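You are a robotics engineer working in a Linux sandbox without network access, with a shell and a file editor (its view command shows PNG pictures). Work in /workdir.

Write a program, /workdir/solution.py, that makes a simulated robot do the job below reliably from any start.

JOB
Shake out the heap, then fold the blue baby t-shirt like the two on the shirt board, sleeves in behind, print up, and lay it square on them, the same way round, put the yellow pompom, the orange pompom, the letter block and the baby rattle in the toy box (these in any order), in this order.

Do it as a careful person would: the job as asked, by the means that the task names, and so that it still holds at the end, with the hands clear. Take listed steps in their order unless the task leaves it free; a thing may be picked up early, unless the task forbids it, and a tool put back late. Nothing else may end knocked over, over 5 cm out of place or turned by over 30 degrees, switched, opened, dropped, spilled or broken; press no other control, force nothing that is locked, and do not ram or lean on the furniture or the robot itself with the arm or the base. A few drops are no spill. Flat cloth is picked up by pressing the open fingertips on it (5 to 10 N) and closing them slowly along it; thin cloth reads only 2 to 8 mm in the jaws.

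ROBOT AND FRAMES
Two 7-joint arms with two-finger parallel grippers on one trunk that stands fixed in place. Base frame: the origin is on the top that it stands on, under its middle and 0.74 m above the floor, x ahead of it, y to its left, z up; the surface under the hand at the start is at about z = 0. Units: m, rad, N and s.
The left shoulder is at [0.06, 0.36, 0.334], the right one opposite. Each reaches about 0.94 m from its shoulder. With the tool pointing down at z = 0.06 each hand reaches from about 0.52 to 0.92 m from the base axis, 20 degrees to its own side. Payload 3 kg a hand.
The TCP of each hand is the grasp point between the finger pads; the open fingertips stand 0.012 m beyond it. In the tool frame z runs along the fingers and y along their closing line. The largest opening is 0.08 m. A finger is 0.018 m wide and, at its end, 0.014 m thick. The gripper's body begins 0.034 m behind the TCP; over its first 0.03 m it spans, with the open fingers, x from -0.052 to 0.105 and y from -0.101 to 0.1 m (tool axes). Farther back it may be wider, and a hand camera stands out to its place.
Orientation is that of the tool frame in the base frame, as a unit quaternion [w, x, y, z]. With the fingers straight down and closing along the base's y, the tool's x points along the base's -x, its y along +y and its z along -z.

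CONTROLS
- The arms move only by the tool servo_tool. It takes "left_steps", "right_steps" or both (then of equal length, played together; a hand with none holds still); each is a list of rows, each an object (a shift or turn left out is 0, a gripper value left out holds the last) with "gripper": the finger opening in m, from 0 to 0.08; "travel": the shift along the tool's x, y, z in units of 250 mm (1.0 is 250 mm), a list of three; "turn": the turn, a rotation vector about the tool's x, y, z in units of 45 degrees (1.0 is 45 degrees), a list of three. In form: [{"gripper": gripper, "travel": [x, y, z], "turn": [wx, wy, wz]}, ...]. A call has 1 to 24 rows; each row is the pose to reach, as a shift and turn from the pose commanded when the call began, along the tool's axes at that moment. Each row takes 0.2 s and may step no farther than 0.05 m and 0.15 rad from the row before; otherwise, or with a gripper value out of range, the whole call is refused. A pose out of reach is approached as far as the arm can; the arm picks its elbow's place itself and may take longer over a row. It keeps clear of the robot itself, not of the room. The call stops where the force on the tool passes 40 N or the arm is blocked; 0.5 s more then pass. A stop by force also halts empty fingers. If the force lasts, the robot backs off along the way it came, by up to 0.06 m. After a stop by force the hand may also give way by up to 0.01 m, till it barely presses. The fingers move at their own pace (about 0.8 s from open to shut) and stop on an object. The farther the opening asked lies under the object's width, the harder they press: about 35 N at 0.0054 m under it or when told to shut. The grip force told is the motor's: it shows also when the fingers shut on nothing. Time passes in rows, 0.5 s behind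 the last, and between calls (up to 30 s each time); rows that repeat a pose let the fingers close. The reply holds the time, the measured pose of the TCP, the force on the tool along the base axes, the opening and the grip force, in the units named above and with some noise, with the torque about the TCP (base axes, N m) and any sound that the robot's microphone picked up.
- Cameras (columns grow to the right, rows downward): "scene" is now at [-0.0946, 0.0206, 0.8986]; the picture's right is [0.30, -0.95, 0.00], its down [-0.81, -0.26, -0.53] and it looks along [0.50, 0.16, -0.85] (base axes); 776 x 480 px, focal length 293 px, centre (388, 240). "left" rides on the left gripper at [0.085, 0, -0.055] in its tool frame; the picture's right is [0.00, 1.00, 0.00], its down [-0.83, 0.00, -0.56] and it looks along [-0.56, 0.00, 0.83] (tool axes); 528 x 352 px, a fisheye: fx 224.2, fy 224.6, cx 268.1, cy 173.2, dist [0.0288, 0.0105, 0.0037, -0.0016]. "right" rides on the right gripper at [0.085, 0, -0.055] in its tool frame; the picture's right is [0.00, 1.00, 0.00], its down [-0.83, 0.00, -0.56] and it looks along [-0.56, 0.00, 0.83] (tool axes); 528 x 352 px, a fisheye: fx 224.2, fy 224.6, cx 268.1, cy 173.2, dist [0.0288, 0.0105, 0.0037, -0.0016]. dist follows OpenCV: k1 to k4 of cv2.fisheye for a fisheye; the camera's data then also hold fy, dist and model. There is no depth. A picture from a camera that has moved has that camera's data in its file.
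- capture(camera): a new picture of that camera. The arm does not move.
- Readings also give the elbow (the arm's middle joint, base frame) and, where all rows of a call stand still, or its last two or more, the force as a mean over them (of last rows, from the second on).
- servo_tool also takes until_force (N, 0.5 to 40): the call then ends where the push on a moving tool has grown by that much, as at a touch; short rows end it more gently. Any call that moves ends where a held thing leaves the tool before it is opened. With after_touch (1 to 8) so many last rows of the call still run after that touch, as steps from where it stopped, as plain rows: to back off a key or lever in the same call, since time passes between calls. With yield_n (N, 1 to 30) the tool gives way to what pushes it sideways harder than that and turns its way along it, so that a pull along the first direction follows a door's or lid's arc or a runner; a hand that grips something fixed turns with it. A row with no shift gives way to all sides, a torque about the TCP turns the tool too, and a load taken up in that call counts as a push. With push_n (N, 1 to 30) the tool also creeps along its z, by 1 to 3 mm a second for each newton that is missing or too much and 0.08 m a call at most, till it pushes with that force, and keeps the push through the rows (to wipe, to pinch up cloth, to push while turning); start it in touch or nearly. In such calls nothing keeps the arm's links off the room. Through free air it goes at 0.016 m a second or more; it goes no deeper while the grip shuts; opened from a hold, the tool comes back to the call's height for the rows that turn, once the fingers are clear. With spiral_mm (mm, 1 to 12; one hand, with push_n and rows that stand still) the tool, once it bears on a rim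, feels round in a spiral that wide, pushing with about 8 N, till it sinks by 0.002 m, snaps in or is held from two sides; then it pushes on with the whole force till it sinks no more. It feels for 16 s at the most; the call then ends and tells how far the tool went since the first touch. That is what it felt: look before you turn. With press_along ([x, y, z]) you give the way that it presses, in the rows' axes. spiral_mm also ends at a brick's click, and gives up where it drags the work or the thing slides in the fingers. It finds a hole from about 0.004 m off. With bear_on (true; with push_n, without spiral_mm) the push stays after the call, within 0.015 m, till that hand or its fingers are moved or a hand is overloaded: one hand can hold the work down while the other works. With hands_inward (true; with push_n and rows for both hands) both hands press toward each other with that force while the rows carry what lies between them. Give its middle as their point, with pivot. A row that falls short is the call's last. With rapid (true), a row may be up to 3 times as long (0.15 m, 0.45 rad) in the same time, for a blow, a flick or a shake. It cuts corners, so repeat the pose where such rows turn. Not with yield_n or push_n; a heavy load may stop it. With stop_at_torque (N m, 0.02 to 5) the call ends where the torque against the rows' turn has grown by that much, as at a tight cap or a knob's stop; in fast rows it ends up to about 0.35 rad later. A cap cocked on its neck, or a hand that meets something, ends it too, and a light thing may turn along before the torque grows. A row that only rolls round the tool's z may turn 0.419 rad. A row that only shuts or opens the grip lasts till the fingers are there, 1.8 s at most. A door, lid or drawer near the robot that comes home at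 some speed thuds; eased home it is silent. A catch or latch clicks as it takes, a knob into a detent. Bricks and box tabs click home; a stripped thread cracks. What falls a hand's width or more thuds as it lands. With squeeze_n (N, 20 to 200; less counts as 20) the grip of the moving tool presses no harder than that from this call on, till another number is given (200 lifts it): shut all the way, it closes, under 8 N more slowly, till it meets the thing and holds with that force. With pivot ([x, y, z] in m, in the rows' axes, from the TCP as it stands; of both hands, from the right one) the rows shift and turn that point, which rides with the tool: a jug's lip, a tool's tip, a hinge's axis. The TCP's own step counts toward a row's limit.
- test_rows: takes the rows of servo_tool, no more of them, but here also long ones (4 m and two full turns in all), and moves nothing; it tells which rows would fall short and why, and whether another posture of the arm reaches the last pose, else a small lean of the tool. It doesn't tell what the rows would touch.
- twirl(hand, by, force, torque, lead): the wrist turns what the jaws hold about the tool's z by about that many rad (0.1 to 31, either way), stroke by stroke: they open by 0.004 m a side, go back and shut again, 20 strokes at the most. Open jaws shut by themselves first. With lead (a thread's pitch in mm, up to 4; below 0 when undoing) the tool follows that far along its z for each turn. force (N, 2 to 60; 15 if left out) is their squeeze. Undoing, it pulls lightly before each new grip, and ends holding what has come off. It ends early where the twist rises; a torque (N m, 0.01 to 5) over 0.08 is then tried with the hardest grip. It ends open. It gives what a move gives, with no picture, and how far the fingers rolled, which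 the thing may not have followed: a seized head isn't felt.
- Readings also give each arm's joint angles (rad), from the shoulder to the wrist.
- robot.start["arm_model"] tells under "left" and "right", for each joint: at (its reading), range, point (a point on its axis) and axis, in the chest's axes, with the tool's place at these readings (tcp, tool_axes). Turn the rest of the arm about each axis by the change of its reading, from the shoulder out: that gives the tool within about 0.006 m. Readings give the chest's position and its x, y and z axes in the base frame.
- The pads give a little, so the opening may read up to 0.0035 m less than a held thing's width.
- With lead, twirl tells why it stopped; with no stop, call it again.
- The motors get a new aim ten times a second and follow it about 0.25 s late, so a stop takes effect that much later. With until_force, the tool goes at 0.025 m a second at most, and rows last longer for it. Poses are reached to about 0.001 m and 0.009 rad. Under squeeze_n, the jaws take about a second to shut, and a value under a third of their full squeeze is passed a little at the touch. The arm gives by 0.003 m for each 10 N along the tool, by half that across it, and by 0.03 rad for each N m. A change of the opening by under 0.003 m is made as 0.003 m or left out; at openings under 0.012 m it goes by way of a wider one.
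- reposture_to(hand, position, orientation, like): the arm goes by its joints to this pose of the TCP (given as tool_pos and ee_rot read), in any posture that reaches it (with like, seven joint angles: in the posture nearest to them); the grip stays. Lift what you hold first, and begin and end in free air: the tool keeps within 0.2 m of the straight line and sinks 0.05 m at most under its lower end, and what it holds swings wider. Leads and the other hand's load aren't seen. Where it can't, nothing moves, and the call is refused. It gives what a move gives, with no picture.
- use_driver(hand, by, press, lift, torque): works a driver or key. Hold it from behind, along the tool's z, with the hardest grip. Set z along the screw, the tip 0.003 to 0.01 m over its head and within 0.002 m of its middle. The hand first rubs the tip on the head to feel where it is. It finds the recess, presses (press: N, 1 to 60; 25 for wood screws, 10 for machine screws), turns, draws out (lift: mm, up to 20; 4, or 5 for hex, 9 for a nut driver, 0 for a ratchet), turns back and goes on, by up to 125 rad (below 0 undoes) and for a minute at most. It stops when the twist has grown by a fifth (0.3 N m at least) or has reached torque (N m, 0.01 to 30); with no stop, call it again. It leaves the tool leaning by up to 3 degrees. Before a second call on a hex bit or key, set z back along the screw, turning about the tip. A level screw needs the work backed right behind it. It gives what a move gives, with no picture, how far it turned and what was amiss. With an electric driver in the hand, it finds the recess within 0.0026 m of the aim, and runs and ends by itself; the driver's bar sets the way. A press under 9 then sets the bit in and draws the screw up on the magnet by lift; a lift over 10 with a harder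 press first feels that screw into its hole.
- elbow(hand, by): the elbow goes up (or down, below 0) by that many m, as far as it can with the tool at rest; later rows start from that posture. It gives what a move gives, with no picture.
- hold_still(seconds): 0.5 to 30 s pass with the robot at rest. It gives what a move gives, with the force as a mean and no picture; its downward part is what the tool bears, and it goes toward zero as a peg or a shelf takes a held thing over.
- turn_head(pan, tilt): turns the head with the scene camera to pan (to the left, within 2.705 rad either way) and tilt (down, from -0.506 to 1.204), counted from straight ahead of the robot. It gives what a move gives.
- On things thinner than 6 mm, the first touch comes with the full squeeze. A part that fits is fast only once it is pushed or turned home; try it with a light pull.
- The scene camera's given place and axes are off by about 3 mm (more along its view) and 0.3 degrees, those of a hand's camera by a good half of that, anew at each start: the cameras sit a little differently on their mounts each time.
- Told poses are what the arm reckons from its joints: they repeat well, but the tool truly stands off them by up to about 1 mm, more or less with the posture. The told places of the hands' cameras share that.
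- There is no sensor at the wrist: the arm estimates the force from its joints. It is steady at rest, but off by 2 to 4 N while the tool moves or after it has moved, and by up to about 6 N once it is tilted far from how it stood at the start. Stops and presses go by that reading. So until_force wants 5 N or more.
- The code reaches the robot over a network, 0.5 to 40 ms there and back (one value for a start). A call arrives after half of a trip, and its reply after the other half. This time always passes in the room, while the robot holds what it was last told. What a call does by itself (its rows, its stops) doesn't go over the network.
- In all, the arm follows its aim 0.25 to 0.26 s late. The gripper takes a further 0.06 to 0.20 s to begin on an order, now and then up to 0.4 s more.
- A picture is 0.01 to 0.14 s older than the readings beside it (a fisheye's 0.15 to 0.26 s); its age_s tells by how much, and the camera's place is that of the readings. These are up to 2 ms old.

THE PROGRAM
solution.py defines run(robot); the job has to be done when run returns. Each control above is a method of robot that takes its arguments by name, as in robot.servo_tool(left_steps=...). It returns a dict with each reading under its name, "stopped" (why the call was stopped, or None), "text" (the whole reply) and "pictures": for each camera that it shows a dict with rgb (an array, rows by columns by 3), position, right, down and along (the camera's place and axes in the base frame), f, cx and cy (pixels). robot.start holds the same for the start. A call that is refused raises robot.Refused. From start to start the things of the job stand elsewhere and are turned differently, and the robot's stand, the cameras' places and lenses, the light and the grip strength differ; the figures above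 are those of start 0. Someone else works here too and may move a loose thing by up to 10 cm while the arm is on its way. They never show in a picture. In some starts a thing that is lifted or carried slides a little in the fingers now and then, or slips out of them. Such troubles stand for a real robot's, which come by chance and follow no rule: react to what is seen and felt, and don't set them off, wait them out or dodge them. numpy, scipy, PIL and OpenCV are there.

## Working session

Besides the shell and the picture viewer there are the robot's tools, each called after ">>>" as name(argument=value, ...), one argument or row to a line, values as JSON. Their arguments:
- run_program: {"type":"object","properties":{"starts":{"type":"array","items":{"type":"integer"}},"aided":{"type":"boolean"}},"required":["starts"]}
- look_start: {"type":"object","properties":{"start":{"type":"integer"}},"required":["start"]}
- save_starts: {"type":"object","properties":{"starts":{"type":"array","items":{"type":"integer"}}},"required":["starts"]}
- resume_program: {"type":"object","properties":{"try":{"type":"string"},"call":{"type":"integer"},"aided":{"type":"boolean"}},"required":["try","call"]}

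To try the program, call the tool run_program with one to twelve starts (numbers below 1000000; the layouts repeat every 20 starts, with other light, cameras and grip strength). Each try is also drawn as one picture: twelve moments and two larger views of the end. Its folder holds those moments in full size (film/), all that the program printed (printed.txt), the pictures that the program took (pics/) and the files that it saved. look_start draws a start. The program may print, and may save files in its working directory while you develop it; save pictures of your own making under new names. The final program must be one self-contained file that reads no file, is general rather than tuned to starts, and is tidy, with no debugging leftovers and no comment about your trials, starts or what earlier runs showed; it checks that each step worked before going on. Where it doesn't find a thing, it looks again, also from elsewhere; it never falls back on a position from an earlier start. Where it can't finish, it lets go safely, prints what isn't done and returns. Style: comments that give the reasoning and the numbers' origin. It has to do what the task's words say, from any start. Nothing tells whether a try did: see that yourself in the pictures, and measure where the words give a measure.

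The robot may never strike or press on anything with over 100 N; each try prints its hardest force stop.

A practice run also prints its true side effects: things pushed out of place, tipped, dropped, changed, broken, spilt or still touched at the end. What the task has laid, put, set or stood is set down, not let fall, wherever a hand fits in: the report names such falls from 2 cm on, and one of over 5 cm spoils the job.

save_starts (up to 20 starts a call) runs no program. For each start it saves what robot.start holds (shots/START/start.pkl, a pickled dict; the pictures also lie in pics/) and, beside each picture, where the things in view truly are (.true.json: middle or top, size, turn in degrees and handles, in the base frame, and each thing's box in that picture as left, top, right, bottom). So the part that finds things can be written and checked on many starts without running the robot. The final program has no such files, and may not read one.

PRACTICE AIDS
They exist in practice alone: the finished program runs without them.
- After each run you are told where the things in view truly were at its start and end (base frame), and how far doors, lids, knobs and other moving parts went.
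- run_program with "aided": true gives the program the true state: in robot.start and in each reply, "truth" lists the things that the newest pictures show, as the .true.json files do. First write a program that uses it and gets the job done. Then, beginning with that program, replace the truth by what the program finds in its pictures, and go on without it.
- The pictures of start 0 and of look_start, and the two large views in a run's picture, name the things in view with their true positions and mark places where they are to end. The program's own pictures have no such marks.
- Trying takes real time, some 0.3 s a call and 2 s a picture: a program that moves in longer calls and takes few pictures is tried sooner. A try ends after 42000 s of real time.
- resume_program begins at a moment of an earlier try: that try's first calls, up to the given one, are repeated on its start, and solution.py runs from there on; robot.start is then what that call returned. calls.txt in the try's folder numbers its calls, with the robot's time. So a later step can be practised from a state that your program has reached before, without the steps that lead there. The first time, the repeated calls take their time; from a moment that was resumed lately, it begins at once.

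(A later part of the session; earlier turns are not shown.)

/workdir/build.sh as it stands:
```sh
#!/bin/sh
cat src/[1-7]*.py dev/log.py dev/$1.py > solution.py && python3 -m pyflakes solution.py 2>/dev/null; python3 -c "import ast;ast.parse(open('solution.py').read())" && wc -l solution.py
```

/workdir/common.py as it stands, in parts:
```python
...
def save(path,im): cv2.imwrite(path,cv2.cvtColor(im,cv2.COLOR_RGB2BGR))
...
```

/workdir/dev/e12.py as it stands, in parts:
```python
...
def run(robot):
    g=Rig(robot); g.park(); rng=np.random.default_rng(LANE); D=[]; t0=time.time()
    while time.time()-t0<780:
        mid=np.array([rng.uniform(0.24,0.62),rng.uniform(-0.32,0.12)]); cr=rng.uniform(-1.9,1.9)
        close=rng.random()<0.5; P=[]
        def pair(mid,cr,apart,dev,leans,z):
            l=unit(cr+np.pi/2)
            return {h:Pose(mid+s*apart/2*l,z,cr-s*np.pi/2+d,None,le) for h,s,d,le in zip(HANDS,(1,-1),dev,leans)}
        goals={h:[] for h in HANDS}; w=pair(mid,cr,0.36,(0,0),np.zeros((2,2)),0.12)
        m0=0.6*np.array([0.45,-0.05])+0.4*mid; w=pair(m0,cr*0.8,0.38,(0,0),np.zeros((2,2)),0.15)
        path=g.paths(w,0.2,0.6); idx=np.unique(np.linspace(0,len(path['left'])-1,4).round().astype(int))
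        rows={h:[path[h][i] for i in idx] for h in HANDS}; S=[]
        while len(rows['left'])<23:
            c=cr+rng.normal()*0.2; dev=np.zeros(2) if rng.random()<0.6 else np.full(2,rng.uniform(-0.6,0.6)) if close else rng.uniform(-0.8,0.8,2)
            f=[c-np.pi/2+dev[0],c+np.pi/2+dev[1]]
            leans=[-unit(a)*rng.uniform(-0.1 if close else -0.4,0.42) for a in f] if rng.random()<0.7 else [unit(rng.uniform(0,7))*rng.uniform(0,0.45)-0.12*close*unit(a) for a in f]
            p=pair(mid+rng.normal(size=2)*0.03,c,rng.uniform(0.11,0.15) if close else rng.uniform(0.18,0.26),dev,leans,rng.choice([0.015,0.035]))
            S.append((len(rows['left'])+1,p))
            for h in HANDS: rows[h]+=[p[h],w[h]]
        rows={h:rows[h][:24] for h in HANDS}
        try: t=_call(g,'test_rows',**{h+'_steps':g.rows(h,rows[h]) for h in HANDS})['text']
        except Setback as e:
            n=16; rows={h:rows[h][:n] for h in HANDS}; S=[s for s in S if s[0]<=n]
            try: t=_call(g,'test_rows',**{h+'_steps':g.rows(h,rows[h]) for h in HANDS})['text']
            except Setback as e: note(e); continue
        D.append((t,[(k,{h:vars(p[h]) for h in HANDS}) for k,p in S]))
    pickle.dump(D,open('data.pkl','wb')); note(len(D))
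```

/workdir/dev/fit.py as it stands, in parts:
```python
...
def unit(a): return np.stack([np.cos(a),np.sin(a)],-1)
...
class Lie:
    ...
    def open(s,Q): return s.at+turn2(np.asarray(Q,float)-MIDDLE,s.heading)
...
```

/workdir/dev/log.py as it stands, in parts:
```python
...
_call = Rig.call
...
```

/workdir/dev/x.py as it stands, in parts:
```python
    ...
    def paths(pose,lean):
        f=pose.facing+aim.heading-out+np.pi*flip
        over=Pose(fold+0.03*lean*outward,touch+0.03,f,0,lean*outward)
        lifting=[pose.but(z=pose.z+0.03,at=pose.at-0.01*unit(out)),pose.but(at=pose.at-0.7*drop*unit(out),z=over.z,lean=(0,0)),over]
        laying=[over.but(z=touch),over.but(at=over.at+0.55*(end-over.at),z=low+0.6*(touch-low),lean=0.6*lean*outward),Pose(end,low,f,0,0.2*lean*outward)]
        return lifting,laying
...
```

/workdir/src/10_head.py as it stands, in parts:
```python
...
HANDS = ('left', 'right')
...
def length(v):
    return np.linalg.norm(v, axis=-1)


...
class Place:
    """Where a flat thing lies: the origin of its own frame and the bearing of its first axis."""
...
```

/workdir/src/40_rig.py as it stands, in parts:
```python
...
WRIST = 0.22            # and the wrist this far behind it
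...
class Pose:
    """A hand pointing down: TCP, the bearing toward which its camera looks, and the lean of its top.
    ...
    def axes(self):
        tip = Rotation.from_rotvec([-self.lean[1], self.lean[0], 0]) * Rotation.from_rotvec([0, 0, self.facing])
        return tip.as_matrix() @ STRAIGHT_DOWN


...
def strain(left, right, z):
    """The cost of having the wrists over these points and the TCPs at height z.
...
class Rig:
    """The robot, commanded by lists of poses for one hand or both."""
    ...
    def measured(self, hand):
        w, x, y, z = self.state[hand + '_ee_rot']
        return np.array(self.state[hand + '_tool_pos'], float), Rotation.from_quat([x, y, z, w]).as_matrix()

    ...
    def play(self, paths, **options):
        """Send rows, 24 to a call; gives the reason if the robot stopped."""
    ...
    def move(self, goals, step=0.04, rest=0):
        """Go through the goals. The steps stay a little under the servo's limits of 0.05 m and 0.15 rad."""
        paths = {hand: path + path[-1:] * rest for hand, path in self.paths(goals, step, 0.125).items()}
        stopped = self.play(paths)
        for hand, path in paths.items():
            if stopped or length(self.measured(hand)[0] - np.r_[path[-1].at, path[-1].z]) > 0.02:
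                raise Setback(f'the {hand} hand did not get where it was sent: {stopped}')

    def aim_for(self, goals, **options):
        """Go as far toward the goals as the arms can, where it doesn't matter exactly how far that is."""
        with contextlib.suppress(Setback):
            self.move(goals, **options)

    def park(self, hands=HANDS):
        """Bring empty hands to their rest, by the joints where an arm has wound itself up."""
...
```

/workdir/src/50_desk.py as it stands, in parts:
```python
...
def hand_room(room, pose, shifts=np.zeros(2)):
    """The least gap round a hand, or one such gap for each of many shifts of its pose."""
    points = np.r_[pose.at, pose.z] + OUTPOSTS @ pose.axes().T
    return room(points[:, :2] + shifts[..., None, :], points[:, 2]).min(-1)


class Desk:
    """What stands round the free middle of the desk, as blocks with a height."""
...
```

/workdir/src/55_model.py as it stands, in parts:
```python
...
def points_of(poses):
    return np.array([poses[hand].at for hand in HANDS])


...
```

```bash
cd /workdir; cat > dev/t_cap.py <<'EOF'
import pickle,glob,re,collections,numpy as np
for f in sorted(glob.glob('/workdir/src/[1-5]*.py')): exec(open(f).read())
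np.set_printoptions(precision=3,suppress=True,linewidth=200)
X=[];Y=[];W=[]
for f in glob.glob('/workdir/runs/021_*/data.pkl'):
    for t,S in pickle.load(open(f,'rb')):
        bad=set(); why={}
        for h,rows,r0,w in re.findall(r'(left|right) hand would fall short: row ([\d, ]+) \(row (\d+): ([^;]*)',t):
            bad|={int(r) for r in rows.split(',')}; why[int(r0)]=h[0]+' '+w
        for k,p in S:
            if k-1 in bad: continue
            X.append([[*p[h]['at'],p[h]['z'],p[h]['facing'],*p[h]['lean']] for h in HANDS]); Y.append(k not in bad); W.append(why.get(k,''))
X=np.array(X);Y=np.array(Y);W=np.array(W)
def score(P,name):
    P=np.clip(P,1e-3,1-1e-3); close=length(X[:,0,:2]-X[:,1,:2])<0.16
    print(name,'nll',-(Y*np.log(P)+~Y*np.log(1-P)).mean().round(3),'acc',((P>0.5)==Y)[close].mean().round(3),((P>0.5)==Y)[~close].mean().round(3))
if __name__=='__main__':
    print(X.shape,Y.mean(),collections.Counter(W).most_common(12))
    w=X[:,:,:2]+WRIST*X[:,:,4:]; score(0.98*np.exp(-strain(w[:,0],w[:,1],0.02)/0.036**2),'old')
    close=length(X[:,0,:2]-X[:,1,:2])<0.16; d=length(w[:,0]-w[:,1]); cr=np.degrees(np.arctan2(*(X[:,0,:2]-X[:,1,:2]).T[::-1]))%360; cr=(cr+90)%360-180
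    mid=X[:,:,:2].mean(1); good=(mid[:,0]>0.36)&(mid[:,0]<0.56)&(mid[:,1]>-0.16)
    for lo in np.arange(0.08,0.34,0.03): print(round(lo,2),' '.join(f'{Y[m].mean():.2f}({m.sum():3d})' if (m:=good&close&(d>lo)&(d<lo+0.03)&(cr>c)&(cr<c+40)).any() else '    -    ' for c in range(-100,100,40)))
EOF
python3 dev/t_cap.py
```

```text
(2288, 2, 6) 0.7198426573426573 [(np.str_(''), 1959), (np.str_('l the arm would meet the other arm'), 144), (np.str_('r the arm would meet the other arm'), 114), (np.str_('l the arm is stretched'), 19), (np.str_("r the arm would meet the robot's body"), 12), (np.str_("l the arm would meet the robot's body"), 11), (np.str_('r joint 4 at its end (1 is at the shoulder)'), 9), (np.str_('r the arm is stretched'), 5), (np.str_('l joint 1, 2 at its end (1 is at the shoulder)'), 3), (np.str_('l joint 4 at its end (1 is at the shoulder)'), 3), (np.str_('r joint 1, 7 at its end (1 is at the shoulder)'), 2), (np.str_('r joint 6 at its end (1 is at the shoulder)'), 1)]
old nll 0.511 acc 0.722 0.773
0.08 0.33(  3) 1.00(  1) 1.00(  2) 0.00(  2) 0.00(  1)
0.11 0.83(  6) 1.00(  5) 0.80( 10) 0.50(  8) 0.22(  9)
0.14 0.45( 11) 0.88(  8) 0.78( 18) 0.29( 17) 0.29( 14)
0.17 0.92( 13) 1.00( 13) 0.85( 20) 0.61( 33) 0.53( 19)
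0.2 0.82( 11) 1.00( 14) 0.95( 19) 0.71( 21) 0.85( 13)
0.23 0.91( 11) 1.00(  7) 1.00( 13) 1.00( 19) 0.83( 12)
0.26 1.00(  4) 1.00(  5) 1.00( 11) 1.00(  9) 1.00(  3)
0.29 1.00(  1) 1.00(  1) 1.00(  1) 1.00(  2) 1.00(  3)
0.32     -         -         -         -         -    
```

```bash
cd /workdir; cat > dev/t_cap2.py <<'EOF'
exec(open('/workdir/dev/t_cap.py').read().split("if __name__")[0])
from scipy.optimize import minimize
from scipy.special import expit, logsumexp
A=np.array([[Pose(x[:2],x[2],x[3],None,x[4:]).axes() for x in p] for p in X]); T=X[:,:,:3]
SH=np.array([[0.06,0.36,0.334],[0.06,-0.36,0.334]]); nz=lambda v:v/length(v)[...,None]
up=-A[...,2]; W7=T+0.223*up; to=SH-W7; u=nz(to-(to*up).sum(-1)[...,None]*up); W6=W7+0.088*u; v=np.cross(up,u)
d=W6-SH; rho=length(d); e1=d/rho[...,None]; e2=nz(np.array([0,0,1.])-e1[...,2:]*e1); a=np.clip((0.327**2-0.393**2+rho**2)/(2*rho),-0.327,0.327)
E=SH+a[...,None]*e1+np.sqrt(0.327**2-a**2)[...,None]*e2; fw=nz(E-W6)
tool=lambda x,y,z:T+A@np.array([x,y,z])
names='bodyA bodyB cam flange top w6 w6side fore1 fore2 elbow'.split()
def spheres(p):
    return np.stack([tool(0,0.07,-0.065),tool(0,-0.07,-0.065),tool(0.075,0,-0.065),tool(0,0,-0.13),tool(0,0,-0.24),W6+p[0]*v,W6+p[1]*v+0.03*fw,W6+0.14*fw+p[2]*v,W6+0.26*fw,E],2)
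def prob(p):
    S=spheres(p); r=np.r_[p[3],p[3:12]]
    gap=length(S[:,0,:,None]-S[:,1,None])-r[:,None]-r
    g=[gap.reshape(len(X),-1),p[12]-rho,rho-p[13]]
    for k in (0,1):
        g.append(length(S[:,k,:8,:2]-SH[k,:2])-r[:8]-p[14]); g.append(length(S[:,k,:8,:2]-SH[1-k,:2])-r[:8]-p[15]); g.append(length(S[:,k,:8,:2])-r[:8]-p[16])
    g=np.hstack(g); m=-0.004*logsumexp(-g/0.004,axis=1)
    return p[18]*expit(m/p[17])+0.005,g
def nll(p): P=prob(p)[0]; return -(Y*np.log(P)+~Y*np.log(1-P)).mean()
if __name__=='__main__':
  for sg in (1,-1):
    p0=np.array([0,0.07*sg,0.06*sg,0.03,0.04,0.05,0.05,0.055,0.04,0.04,0.06,0.07,0.71,0.22,0.08,0.08,0.08,0.006,0.96])
    r=minimize(nll,p0,method='L-BFGS-B',bounds=[(-0.12,0.12)]*3+[(0,0.12)]*9+[(0.65,0.75),(0.1,0.35)]+[(0,0.2)]*3+[(0.002,0.05),(0.7,0.99)],options=dict(maxiter=40)); print(r.x); score(prob(r.x)[0],'fit')
    np.save(f'/tmp/p{sg}.npy',r.x)
EOF
time python3 dev/t_cap2.py
```

```text
[-0.119 -0.003  0.003  0.031  0.082  0.053  0.049  0.016  0.04   0.038  0.052  0.07   0.716  0.118  0.101  0.077  0.     0.021  0.99 ]
fit nll 0.368 acc 0.807 0.857
[-0.12  -0.002 -0.     0.045  0.085  0.017  0.048  0.018  0.045  0.045  0.027  0.07   0.72   0.1    0.091  0.075  0.     0.021  0.99 ]
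fit nll 0.369 acc 0.808 0.862
real	1m0.400s
user	0m46.710s
sys	0m21.170s
```

```bash
cd /workdir; python3 - <<'EOF'
s=open('dev/e12.py').read()
s=s.replace("while len(rows['left'])<23:","while len(rows['left'])<22:").replace("S.append((len(rows['left'])+1,p))","S.append((len(rows['left'])+3,p)); q=pair(points_of(p).mean(0),c,length(p['left'].at-p['right'].at)+0.13,dev,leans,0.04)")
s=s.replace("rows[h]+=[p[h],w[h]]","rows[h]+=[q[h],p[h],p[h],q[h]]").replace("<780","<900")
open('dev/e12.py','w').write(s)
EOF
./build.sh e12
```

```text
1623 solution.py
```

>>> run_program(
  starts=[900,920,940,960,980,800],
  aided=true,
)

```text
start 900: the program ran to its end; ended at 13 s after 224 calls; force stops 0; side effects: none; picture: runs/022_start900/film.png
truly, at the start (base frame, m): blue baby t-shirt middle [0.462, -0.074, 0.03], its own corners (two of the hem, then the upper outer ends) [[0.477, -0.103, 0.001], [0.414, -0.128, 0.002], [0.385, -0.109, 0.001], [0.524, -0.021, 0.001]], the middle of its top edge [0.426, -0.087, 0.034], 22% lying open; pompom middle [0.229, 0.216, 0.028], turned 178.0 degrees; toy box top [0.472, 0.169, 0.01], turned -92.0 degrees; pompom middle [0.245, 0.131, 0.028], turned -92.0 degrees; letter block middle [0.339, 0.235, 0.024], turned -84.0 degrees; baby rattle middle [0.335, 0.131, 0.021], turned -98.0 degrees; toy box middle [0.472, 0.169, 0.031], turned -92.0 degrees; sewing tub middle [0.678, 0.202, 0.035], turned -90.0 degrees; toy board middle [0.382, 0.171, 0.003], turned -92.0 degrees
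truly, at the end (base frame, m): blue baby t-shirt middle [0.462, -0.074, 0.03], its own corners (two of the hem, then the upper outer ends) [[0.477, -0.103, 0.001], [0.414, -0.128, 0.002], [0.385, -0.109, 0.001], [0.524, -0.021, 0.001]], the middle of its top edge [0.426, -0.087, 0.034], 22% lying open; pompom middle [0.229, 0.216, 0.028], turned 178.0 degrees; toy box top [0.472, 0.169, 0.01], turned -92.0 degrees; pompom middle [0.245, 0.131, 0.028], turned -92.0 degrees; letter block middle [0.339, 0.235, 0.024], turned -84.0 degrees; baby rattle middle [0.335, 0.131, 0.021], turned -98.0 degrees; folded baby t-shirt middle [0.449, -0.544, 0.036], turned -87.0 degrees; folded baby t-shirt middle [0.457, -0.542, 0.016], turned -89.0 degrees; shirt board middle [0.453, -0.541, 0.003], turned -88.0 degrees; toy box middle [0.472, 0.169, 0.031], turned -92.0 degrees; toy board middle [0.382, 0.171, 0.003], turned -92.0 degrees; sewing tub middle [0.678, 0.202, 0.035], turned -90.0 degrees

start 920: the program ran to its end; ended at 9 s after 229 calls; force stops 0; side effects: none; picture: runs/022_start920/film.png
truly, at the start (base frame, m): blue baby t-shirt middle [0.462, -0.074, 0.03], its own corners (two of the hem, then the upper outer ends) [[0.477, -0.103, 0.001], [0.414, -0.128, 0.002], [0.385, -0.109, 0.001], [0.524, -0.021, 0.001]], the middle of its top edge [0.426, -0.087, 0.034], 22% lying open; pompom middle [0.229, 0.216, 0.028], turned 178.0 degrees; toy box top [0.472, 0.169, 0.01], turned -92.0 degrees; pompom middle [0.245, 0.131, 0.028], turned -92.0 degrees; letter block middle [0.339, 0.235, 0.024], turned -84.0 degrees; baby rattle middle [0.335, 0.131, 0.021], turned -98.0 degrees; toy box middle [0.472, 0.169, 0.031], turned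 -92.0 degrees; sewing tub middle [0.678, 0.202, 0.035], turned -90.0 degrees; light switch rocker middle [0.785, 0.4, 0.453], turned to 7.0 degrees (shut -7.0, open 7.0); toy board middle [0.382, 0.171, 0.003], turned -92.0 degrees
truly, at the end (base frame, m): blue baby t-shirt middle [0.462, -0.074, 0.03], its own corners (two of the hem, then the upper outer ends) [[0.477, -0.103, 0.001], [0.414, -0.128, 0.002], [0.385, -0.109, 0.001], [0.524, -0.021, 0.001]], the middle of its top edge [0.426, -0.087, 0.034], 22% lying open; pompom middle [0.229, 0.216, 0.028], turned 178.0 degrees; toy box top [0.472, 0.169, 0.01], turned -92.0 degrees; pompom middle [0.245, 0.131, 0.028], turned -92.0 degrees; letter block middle [0.339, 0.235, 0.024], turned -84.0 degrees; baby rattle middle [0.335, 0.131, 0.021], turned -98.0 degrees; folded baby t-shirt middle [0.449, -0.544, 0.036], turned -87.0 degrees; folded baby t-shirt middle [0.457, -0.542, 0.016], turned -89.0 degrees; shirt board middle [0.453, -0.541, 0.003], turned -88.0 degrees; toy board middle [0.382, 0.171, 0.003], turned -92.0 degrees; toy box middle [0.472, 0.169, 0.031], turned -92.0 degrees; light switch rocker middle [0.785, 0.4, 0.453], turned to 7.0 degrees (shut -7.0, open 7.0); sewing tub middle [0.678, 0.202, 0.035], turned -90.0 degrees
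truly, parts that move: light switch rocker turns from -7 (shut) to 7 (open) degrees: 7 at the start, 7 to 7 on the way, 7 at the end

start 940: the program ran to its end; ended at 7 s after 227 calls; force stops 0; side effects: none; picture: runs/022_start940/film.png
truly, at the start (base frame, m): blue baby t-shirt middle [0.462, -0.074, 0.03], its own corners (two of the hem, then the upper outer ends) [[0.477, -0.103, 0.001], [0.414, -0.128, 0.002], [0.385, -0.109, 0.001], [0.524, -0.022, 0.001]], the middle of its top edge [0.426, -0.087, 0.034], 22% lying open; pompom middle [0.229, 0.216, 0.028], turned 178.0 degrees; toy box top [0.472, 0.168, 0.01], turned -92.0 degrees; pompom middle [0.245, 0.13, 0.028], turned -92.0 degrees; letter block middle [0.339, 0.235, 0.024], turned -84.0 degrees; baby rattle middle [0.335, 0.131, 0.021], turned -98.0 degrees; light switch rocker middle [0.786, 0.4, 0.453], turned to 7.0 degrees (shut -7.0, open 7.0); sewing tub middle [0.678, 0.201, 0.035], turned -90.0 degrees; toy box middle [0.472, 0.168, 0.031], turned -92.0 degrees; door lever middle [0.822, 0.761, 0.281], turned to -0.0 degrees (shut 0.0, open 40.0); toy board middle [0.382, 0.171, 0.003], turned -92.0 degrees
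truly, at the end (base frame, m): blue baby t-shirt middle [0.462, -0.074, 0.03], its own corners (two of the hem, then the upper outer ends) [[0.477, -0.103, 0.001], [0.414, -0.128, 0.002], [0.385, -0.109, 0.001], [0.524, -0.022, 0.001]], the middle of its top edge [0.426, -0.087, 0.034], 22% lying open; pompom middle [0.229, 0.216, 0.028], turned 178.0 degrees; toy box top [0.472, 0.168, 0.01], turned -92.0 degrees; pompom middle [0.245, 0.13, 0.028], turned -92.0 degrees; letter block middle [0.339, 0.235, 0.024], turned -84.0 degrees; baby rattle middle [0.335, 0.131, 0.021], turned -98.0 degrees; folded baby t-shirt middle [0.449, -0.544, 0.036], turned -87.0 degrees; folded baby t-shirt middle [0.456, -0.542, 0.016], turned -89.0 degrees; shirt board middle [0.453, -0.541, 0.003], turned -88.0 degrees; toy board middle [0.382, 0.171, 0.003], turned -92.0 degrees; toy box middle [0.472, 0.168, 0.031], turned -92.0 degrees; light switch rocker middle [0.786, 0.4, 0.453], turned to 7.0 degrees (shut -7.0, open 7.0); sewing tub middle [0.678, 0.201, 0.035], turned -90.0 degrees
truly, parts that move: light switch rocker turns from -7 (shut) to 7 (open) degrees: 7 at the start, 7 to 7 on the way, 7 at the end; door lever turns from 0 (shut) to 40 (open) degrees: -0 at the start, -0 to -0 on the way, -0 at the end

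start 960: the program ran to its end; ended at 7 s after 225 calls; force stops 0; side effects: none; picture: runs/022_start960/film.png
truly, at the start (base frame, m): blue baby t-shirt middle [0.462, -0.074, 0.03], its own corners (two of the hem, then the upper outer ends) [[0.477, -0.103, 0.001], [0.414, -0.128, 0.002], [0.385, -0.109, 0.001], [0.524, -0.022, 0.001]], the middle of its top edge [0.426, -0.087, 0.034], 22% lying open; pompom middle [0.229, 0.216, 0.028], turned 178.0 degrees; toy box top [0.472, 0.168, 0.01], turned -92.0 degrees; pompom middle [0.245, 0.13, 0.028], turned -92.0 degrees; letter block middle [0.339, 0.235, 0.024], turned -84.0 degrees; baby rattle middle [0.335, 0.131, 0.021], turned -98.0 degrees; sewing tub middle [0.678, 0.201, 0.035], turned -90.0 degrees; toy box middle [0.472, 0.168, 0.031], turned -92.0 degrees; toy board middle [0.382, 0.171, 0.003], turned -92.0 degrees; light switch rocker middle [0.786, 0.4, 0.453], turned to 7.0 degrees (shut -7.0, open 7.0)
truly, at the end (base frame, m): blue baby t-shirt middle [0.462, -0.074, 0.03], its own corners (two of the hem, then the upper outer ends) [[0.477, -0.103, 0.001], [0.414, -0.128, 0.002], [0.385, -0.109, 0.001], [0.524, -0.022, 0.001]], the middle of its top edge [0.426, -0.087, 0.034], 22% lying open; pompom middle [0.229, 0.216, 0.028], turned 178.0 degrees; toy box top [0.472, 0.168, 0.01], turned -92.0 degrees; pompom middle [0.245, 0.13, 0.028], turned -92.0 degrees; letter block middle [0.339, 0.235, 0.024], turned -84.0 degrees; baby rattle middle [0.335, 0.131, 0.021], turned -98.0 degrees; folded baby t-shirt middle [0.449, -0.544, 0.036], turned -87.0 degrees; folded baby t-shirt middle [0.456, -0.542, 0.016], turned -89.0 degrees; shirt board middle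 [0.453, -0.541, 0.003], turned -88.0 degrees; toy board middle [0.382, 0.171, 0.003], turned -92.0 degrees; toy box middle [0.472, 0.168, 0.031], turned -92.0 degrees; light switch rocker middle [0.786, 0.4, 0.453], turned to 7.0 degrees (shut -7.0, open 7.0); sewing tub middle [0.678, 0.201, 0.035], turned -90.0 degrees
truly, parts that move: light switch rocker turns from -7 (shut) to 7 (open) degrees: 7 at the start, 7 to 7 on the way, 7 at the end

start 980: the program ran to its end; ended at 15 s after 237 calls; force stops 0; side effects: none; picture: runs/022_start980/film.png
truly, at the start (base frame, m): blue baby t-shirt middle [0.462, -0.074, 0.03], its own corners (two of the hem, then the upper outer ends) [[0.477, -0.103, 0.001], [0.414, -0.128, 0.002], [0.385, -0.109, 0.001], [0.524, -0.022, 0.001]], the middle of its top edge [0.426, -0.087, 0.034], 22% lying open; pompom middle [0.229, 0.216, 0.028], turned 178.0 degrees; toy box top [0.472, 0.168, 0.01], turned -92.0 degrees; pompom middle [0.245, 0.13, 0.028], turned -92.0 degrees; letter block middle [0.339, 0.235, 0.024], turned -84.0 degrees; baby rattle middle [0.335, 0.131, 0.021], turned -98.0 degrees; light switch rocker middle [0.786, 0.4, 0.453], turned to 7.0 degrees (shut -7.0, open 7.0); toy box middle [0.472, 0.168, 0.031], turned -92.0 degrees; toy board middle [0.382, 0.171, 0.003], turned -92.0 degrees; sewing tub middle [0.678, 0.201, 0.035], turned -90.0 degrees
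truly, at the end (base frame, m): blue baby t-shirt middle [0.462, -0.074, 0.03], its own corners (two of the hem, then the upper outer ends) [[0.477, -0.103, 0.001], [0.414, -0.128, 0.002], [0.385, -0.109, 0.001], [0.524, -0.022, 0.001]], the middle of its top edge [0.426, -0.087, 0.034], 22% lying open; pompom middle [0.229, 0.216, 0.028], turned 178.0 degrees; toy box top [0.472, 0.168, 0.01], turned -92.0 degrees; pompom middle [0.245, 0.13, 0.028], turned -92.0 degrees; letter block middle [0.339, 0.235, 0.024], turned -84.0 degrees; baby rattle middle [0.335, 0.131, 0.021], turned -98.0 degrees; folded baby t-shirt middle [0.449, -0.544, 0.036], turned -87.0 degrees; folded baby t-shirt middle [0.456, -0.542, 0.016], turned -89.0 degrees; shirt board middle [0.453, -0.541, 0.003], turned -88.0 degrees; toy board middle [0.382, 0.171, 0.003], turned -92.0 degrees; toy box middle [0.472, 0.168, 0.031], turned -92.0 degrees; light switch rocker middle [0.786, 0.4, 0.453], turned to 7.0 degrees (shut -7.0, open 7.0); sewing tub middle [0.678, 0.201, 0.035], turned -90.0 degrees
truly, parts that move: light switch rocker turns from -7 (shut) to 7 (open) degrees: 7 at the start, 7 to 7 on the way, 7 at the end

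start 800: the program ran to its end; ended at 6 s after 229 calls; force stops 0; side effects: none; picture: runs/022_start800/film.png
truly, at the start (base frame, m): blue baby t-shirt middle [0.462, -0.074, 0.03], its own corners (two of the hem, then the upper outer ends) [[0.477, -0.103, 0.001], [0.414, -0.128, 0.002], [0.385, -0.109, 0.001], [0.524, -0.021, 0.001]], the middle of its top edge [0.426, -0.087, 0.034], 22% lying open; pompom middle [0.229, 0.216, 0.028], turned 178.0 degrees; toy box top [0.472, 0.169, 0.01], turned -92.0 degrees; pompom middle [0.245, 0.131, 0.028], turned -92.0 degrees; letter block middle [0.339, 0.235, 0.024], turned -84.0 degrees; baby rattle middle [0.335, 0.131, 0.021], turned -98.0 degrees; sewing tub middle [0.678, 0.202, 0.035], turned -90.0 degrees; toy box middle [0.472, 0.169, 0.031], turned -92.0 degrees; toy board middle [0.382, 0.171, 0.003], turned -92.0 degrees
truly, at the end (base frame, m): blue baby t-shirt middle [0.462, -0.074, 0.03], its own corners (two of the hem, then the upper outer ends) [[0.477, -0.103, 0.001], [0.414, -0.128, 0.002], [0.385, -0.109, 0.001], [0.524, -0.021, 0.001]], the middle of its top edge [0.426, -0.087, 0.034], 22% lying open; pompom middle [0.229, 0.216, 0.028], turned 178.0 degrees; toy box top [0.472, 0.169, 0.01], turned -92.0 degrees; pompom middle [0.245, 0.131, 0.028], turned -92.0 degrees; letter block middle [0.339, 0.235, 0.024], turned -84.0 degrees; baby rattle middle [0.335, 0.131, 0.021], turned -98.0 degrees; folded baby t-shirt middle [0.449, -0.544, 0.036], turned -87.0 degrees; folded baby t-shirt middle [0.457, -0.542, 0.016], turned -89.0 degrees; shirt board middle [0.453, -0.541, 0.003], turned -88.0 degrees; toy board middle [0.382, 0.171, 0.003], turned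 -92.0 degrees; toy box middle [0.472, 0.169, 0.031], turned -92.0 degrees; sewing tub middle [0.678, 0.202, 0.035], turned -90.0 degrees
```

```bash
cd /workdir; python3 - <<'EOF'
s=open('dev/t_cap.py').read()
s=s.replace("runs/021_*","runs/022_*").replace("            if k-1 in bad: continue\n","            CT[k-2 in bad,k-1 in bad,k in bad]+=1\n            if k-3 in bad and k in bad and k-2 in bad: continue\n").replace("X=[];Y=[];W=[]","X=[];Y=[];W=[];CT=collections.Counter()").replace("why.get(k,'')","why.get(k,why.get(k-1,why.get(k-2,'')))").replace("    print(X.shape","    print(CT); print(X.shape")
open('dev/t_cap.py','w').write(s)
EOF
python3 dev/t_cap.py; time python3 dev/t_cap2.py
```

```text
Counter({(False, False, False): 3968, (True, True, True): 1134, (False, True, False): 729, (True, False, False): 420, (True, True, False): 323, (False, True, True): 221})
(6038, 2, 6) 0.9009605829744949 [(np.str_(''), 4975), (np.str_('l the arm would meet the other arm'), 395), (np.str_('r the arm would meet the other arm'), 325), (np.str_('l the arm is stretched'), 91), (np.str_("l the arm would meet the robot's body"), 74), (np.str_("r the arm would meet the robot's body"), 73), (np.str_('r joint 4 at its end (1 is at the shoulder)'), 30), (np.str_('r the arm is stretched'), 19), (np.str_('l joint 4 at its end (1 is at the shoulder)'), 14), (np.str_('r joint 2, 4 at its end (1 is at the shoulder)'), 7), (np.str_('r joint 4, 6 at its end (1 is at the shoulder)'), 5), (np.str_('r joint 7 at its end (1 is at the shoulder)'), 4)]
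old nll 0.809 acc 0.562 0.651
0.08 0.75( 12) 1.00(  9) 1.00(  7) 0.67(  3) 1.00( 10)
0.11 0.78( 23) 0.93( 29) 1.00( 16) 1.00( 14) 0.92( 24)
0.14 0.92( 26) 1.00( 39) 0.98( 41) 0.97( 31) 0.90( 30)
0.17 1.00( 37) 0.98( 44) 1.00( 32) 0.98( 48) 0.95( 55)
0.2 0.98( 44) 1.00( 32) 0.95( 43) 0.76( 34) 0.81( 48)
0.23 0.96( 26) 1.00( 29) 1.00( 27) 0.97( 38) 0.96( 28)
0.26 1.00( 13) 1.00( 11) 1.00( 19) 1.00( 24) 1.00( 20)
0.29 1.00(  2) 1.00(  6) 1.00(  4) 1.00(  6) 1.00( 10)
0.32 1.00(  2)     -     1.00(  1) 1.00(  1) 1.00(  2)
[ 0.052 -0.112 -0.092  0.023  0.041  0.     0.     0.     0.     0.     0.114  0.07   0.735  0.105  0.091  0.068  0.014  0.027  0.99 ]
fit nll 0.248 acc 0.914 0.919
[-0.002  0.061  0.038  0.026  0.031  0.     0.     0.003  0.     0.     0.12   0.07   0.734  0.114  0.087  0.07   0.031  0.024  0.975]
fit nll 0.246 acc 0.915 0.923
real	1m58.893s
user	1m35.996s
sys	0m30.490s
```

```bash
cd /workdir; cat > dev/e13.py <<'EOF'
import traceback,re,pickle
def flags(g,rows):
    t=_call(g,'test_rows',**{h+'_steps':g.rows(h,[r[h] for r in rows]) for h in HANDS})['text']; bad=set()
    for h,rs in re.findall(r'(left|right) hand would fall short: row ([\d, ]+)',t): bad|={int(r) for r in rs.split(',')}
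    return ''.join('X' if k+1 in bad else '.' for k in range(len(rows))),re.findall(r'\(row \d+: ([^;]*; [^;)]*)',t)[:1]
def run(robot):
    g=Rig(robot); g.park(); rng=np.random.default_rng(LANE); t0=time.time(); d=Desk(Place((0.472,0.168),-0.035),Place((0.449,-0.544),0.05),0.06)
    def pair(mid,cr,apart,lean,z=0.11):
        l=unit(cr+np.pi/2)
        return {h:Pose(mid+s*apart/2*l,z,cr-s*np.pi/2,0.04,s*l*le) for h,s,le in zip(HANDS,(1,-1),lean)}
    cr0={900:1.2,920:-1.0,940:0.4}[LANE]; F=open('res.txt','w')
    while time.time()-t0<800:
        mid=np.array([rng.uniform(0.34,0.52),rng.uniform(-0.22,0.0)]); cr=cr0+rng.uniform(-0.4,0.4); lean=rng.choice([0,0,0.12,0.24],2); apart=rng.uniform(0.11,0.135)
        p,q=pair(mid,cr,apart,lean),pair(mid,cr,apart+0.11,lean)
        if min(hand_room(d.room,x) for x in q.values())<0.02: continue
        try: g.move(q,rest=1)
        except Setback as e: print('transit',str(e)[:150],file=F,flush=True); g.park(); continue
        f,why=flags(g,[p]*4); f2,_=flags(g,[pair(mid,cr,apart+s,lean) for s in (0.08,0.05,0.03,0.015,0,0)])
        t=g.state['t']
        st=g.play({h:x+x[-1:] for h,x in g.paths(p,0.03,0.1).items()})
        err=[round(1000*length(g.measured(h)[0]-np.r_[p[h].at,p[h].z])) for h in HANDS]; rot=[round(Rotation.from_matrix(g.measured(h)[1].T@p[h].axes()).magnitude(),2) for h in HANDS]
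        print(mid.round(2),round(np.degrees(cr)),round(apart,3),lean,f,f2,err,np.array(rot),round(g.state['t']-t,1),(st or '')[:40],[w[-40:] for w in why],file=F,flush=True)
        g.aim_for(q)
EOF
./build.sh e13
```

```text
1618 solution.py
```

>>> run_program(
  starts=[900,920,940],
  aided=true,
)

```text
start 900: the program ran to its end; ended at 238 s after 307 calls; force stops 0; side effects: none; picture: runs/023_start900/film.png
truly, at the start (base frame, m): blue baby t-shirt middle [0.462, -0.074, 0.03], its own corners (two of the hem, then the upper outer ends) [[0.477, -0.103, 0.001], [0.414, -0.128, 0.002], [0.385, -0.109, 0.001], [0.524, -0.021, 0.001]], the middle of its top edge [0.426, -0.087, 0.034], 22% lying open; pompom middle [0.229, 0.216, 0.028], turned 178.0 degrees; toy box top [0.472, 0.169, 0.01], turned -92.0 degrees; pompom middle [0.245, 0.131, 0.028], turned -92.0 degrees; letter block middle [0.339, 0.235, 0.024], turned -84.0 degrees; baby rattle middle [0.335, 0.131, 0.021], turned -98.0 degrees; toy box middle [0.472, 0.169, 0.031], turned -92.0 degrees; sewing tub middle [0.678, 0.202, 0.035], turned -90.0 degrees; toy board middle [0.382, 0.171, 0.003], turned -92.0 degrees
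truly, at the end (base frame, m): blue baby t-shirt middle [0.462, -0.074, 0.03], its own corners (two of the hem, then the upper outer ends) [[0.477, -0.103, 0.001], [0.414, -0.128, 0.002], [0.385, -0.109, 0.001], [0.524, -0.02, 0.001]], the middle of its top edge [0.427, -0.087, 0.034], 23% lying open; pompom middle [0.229, 0.216, 0.028], turned 178.0 degrees; toy box top [0.472, 0.169, 0.01], turned -92.0 degrees; pompom middle [0.245, 0.131, 0.028], turned -92.0 degrees; letter block middle [0.339, 0.235, 0.024], turned -84.0 degrees; baby rattle middle [0.335, 0.131, 0.021], turned -98.0 degrees; toy board middle [0.382, 0.171, 0.003], turned -92.0 degrees; toy box middle [0.472, 0.169, 0.031], turned -92.0 degrees; sewing tub middle [0.678, 0.202, 0.035], turned -90.0 degrees; folded baby t-shirt middle [0.449, -0.544, 0.036], turned -87.0 degrees; folded baby t-shirt middle [0.457, -0.542, 0.016], turned -89.0 degrees; shirt board middle [0.453, -0.541, 0.003], turned -88.0 degrees

start 920: the program ran to its end; ended at 219 s after 222 calls; force stops 0; side effects: none; picture: runs/023_start920/film.png
truly, at the start (base frame, m): blue baby t-shirt middle [0.462, -0.074, 0.03], its own corners (two of the hem, then the upper outer ends) [[0.477, -0.103, 0.001], [0.414, -0.128, 0.002], [0.385, -0.109, 0.001], [0.524, -0.021, 0.001]], the middle of its top edge [0.426, -0.087, 0.034], 22% lying open; pompom middle [0.229, 0.216, 0.028], turned 178.0 degrees; toy box top [0.472, 0.169, 0.01], turned -92.0 degrees; pompom middle [0.245, 0.131, 0.028], turned -92.0 degrees; letter block middle [0.339, 0.235, 0.024], turned -84.0 degrees; baby rattle middle [0.335, 0.131, 0.021], turned -98.0 degrees; toy box middle [0.472, 0.169, 0.031], turned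 -92.0 degrees; sewing tub middle [0.678, 0.202, 0.035], turned -90.0 degrees; light switch rocker middle [0.785, 0.4, 0.453], turned to 7.0 degrees (shut -7.0, open 7.0); toy board middle [0.382, 0.171, 0.003], turned -92.0 degrees
truly, at the end (base frame, m): blue baby t-shirt middle [0.462, -0.074, 0.03], its own corners (two of the hem, then the upper outer ends) [[0.477, -0.103, 0.001], [0.414, -0.128, 0.002], [0.385, -0.109, 0.001], [0.524, -0.021, 0.001]], the middle of its top edge [0.427, -0.087, 0.034], 22% lying open; pompom middle [0.229, 0.216, 0.028], turned 178.0 degrees; toy box top [0.472, 0.169, 0.01], turned -92.0 degrees; pompom middle [0.245, 0.131, 0.028], turned -92.0 degrees; letter block middle [0.339, 0.235, 0.024], turned -84.0 degrees; baby rattle middle [0.335, 0.131, 0.021], turned -98.0 degrees; folded baby t-shirt middle [0.449, -0.544, 0.036], turned -87.0 degrees; folded baby t-shirt middle [0.457, -0.542, 0.016], turned -89.0 degrees; shirt board middle [0.453, -0.541, 0.003], turned -88.0 degrees; toy box middle [0.472, 0.169, 0.031], turned -92.0 degrees; sewing tub middle [0.678, 0.202, 0.035], turned -90.0 degrees; toy board middle [0.382, 0.171, 0.003], turned -92.0 degrees
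truly, parts that move: light switch rocker turns from -7 (shut) to 7 (open) degrees: 7 at the start, 7 to 7 on the way, 7 at the end

start 940: the program ran to its end; ended at 243 s after 322 calls; force stops 0; side effects: none; picture: runs/023_start940/film.png
truly, at the start (base frame, m): blue baby t-shirt middle [0.462, -0.074, 0.03], its own corners (two of the hem, then the upper outer ends) [[0.477, -0.103, 0.001], [0.414, -0.128, 0.002], [0.385, -0.109, 0.001], [0.524, -0.022, 0.001]], the middle of its top edge [0.426, -0.087, 0.034], 22% lying open; pompom middle [0.229, 0.216, 0.028], turned 178.0 degrees; toy box top [0.472, 0.168, 0.01], turned -92.0 degrees; pompom middle [0.245, 0.13, 0.028], turned -92.0 degrees; letter block middle [0.339, 0.235, 0.024], turned -84.0 degrees; baby rattle middle [0.335, 0.131, 0.021], turned -98.0 degrees; light switch rocker middle [0.786, 0.4, 0.453], turned to 7.0 degrees (shut -7.0, open 7.0); sewing tub middle [0.678, 0.201, 0.035], turned -90.0 degrees; toy box middle [0.472, 0.168, 0.031], turned -92.0 degrees; door lever middle [0.822, 0.761, 0.281], turned to -0.0 degrees (shut 0.0, open 40.0); toy board middle [0.382, 0.171, 0.003], turned -92.0 degrees
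truly, at the end (base frame, m): blue baby t-shirt middle [0.462, -0.074, 0.03], its own corners (two of the hem, then the upper outer ends) [[0.477, -0.103, 0.001], [0.414, -0.128, 0.002], [0.385, -0.109, 0.001], [0.524, -0.021, 0.001]], the middle of its top edge [0.427, -0.087, 0.034], 22% lying open; pompom middle [0.229, 0.216, 0.028], turned 178.0 degrees; toy box top [0.472, 0.168, 0.01], turned -92.0 degrees; pompom middle [0.245, 0.13, 0.028], turned -92.0 degrees; letter block middle [0.339, 0.235, 0.024], turned -84.0 degrees; baby rattle middle [0.335, 0.131, 0.021], turned -98.0 degrees; toy box middle [0.472, 0.168, 0.031], turned -92.0 degrees; toy board middle [0.382, 0.171, 0.003], turned -92.0 degrees; sewing tub middle [0.678, 0.201, 0.035], turned -90.0 degrees; folded baby t-shirt middle [0.449, -0.544, 0.036], turned -87.0 degrees; folded baby t-shirt middle [0.456, -0.542, 0.016], turned -89.0 degrees; shirt board middle [0.453, -0.541, 0.003], turned -88.0 degrees
truly, parts that move: light switch rocker turns from -7 (shut) to 7 (open) degrees: 7 at the start, 7 to 7 on the way, 7 at the end; door lever turns from 0 (shut) to 40 (open) degrees: -0 at the start, -0 to -0 on the way, -0 at the end
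```

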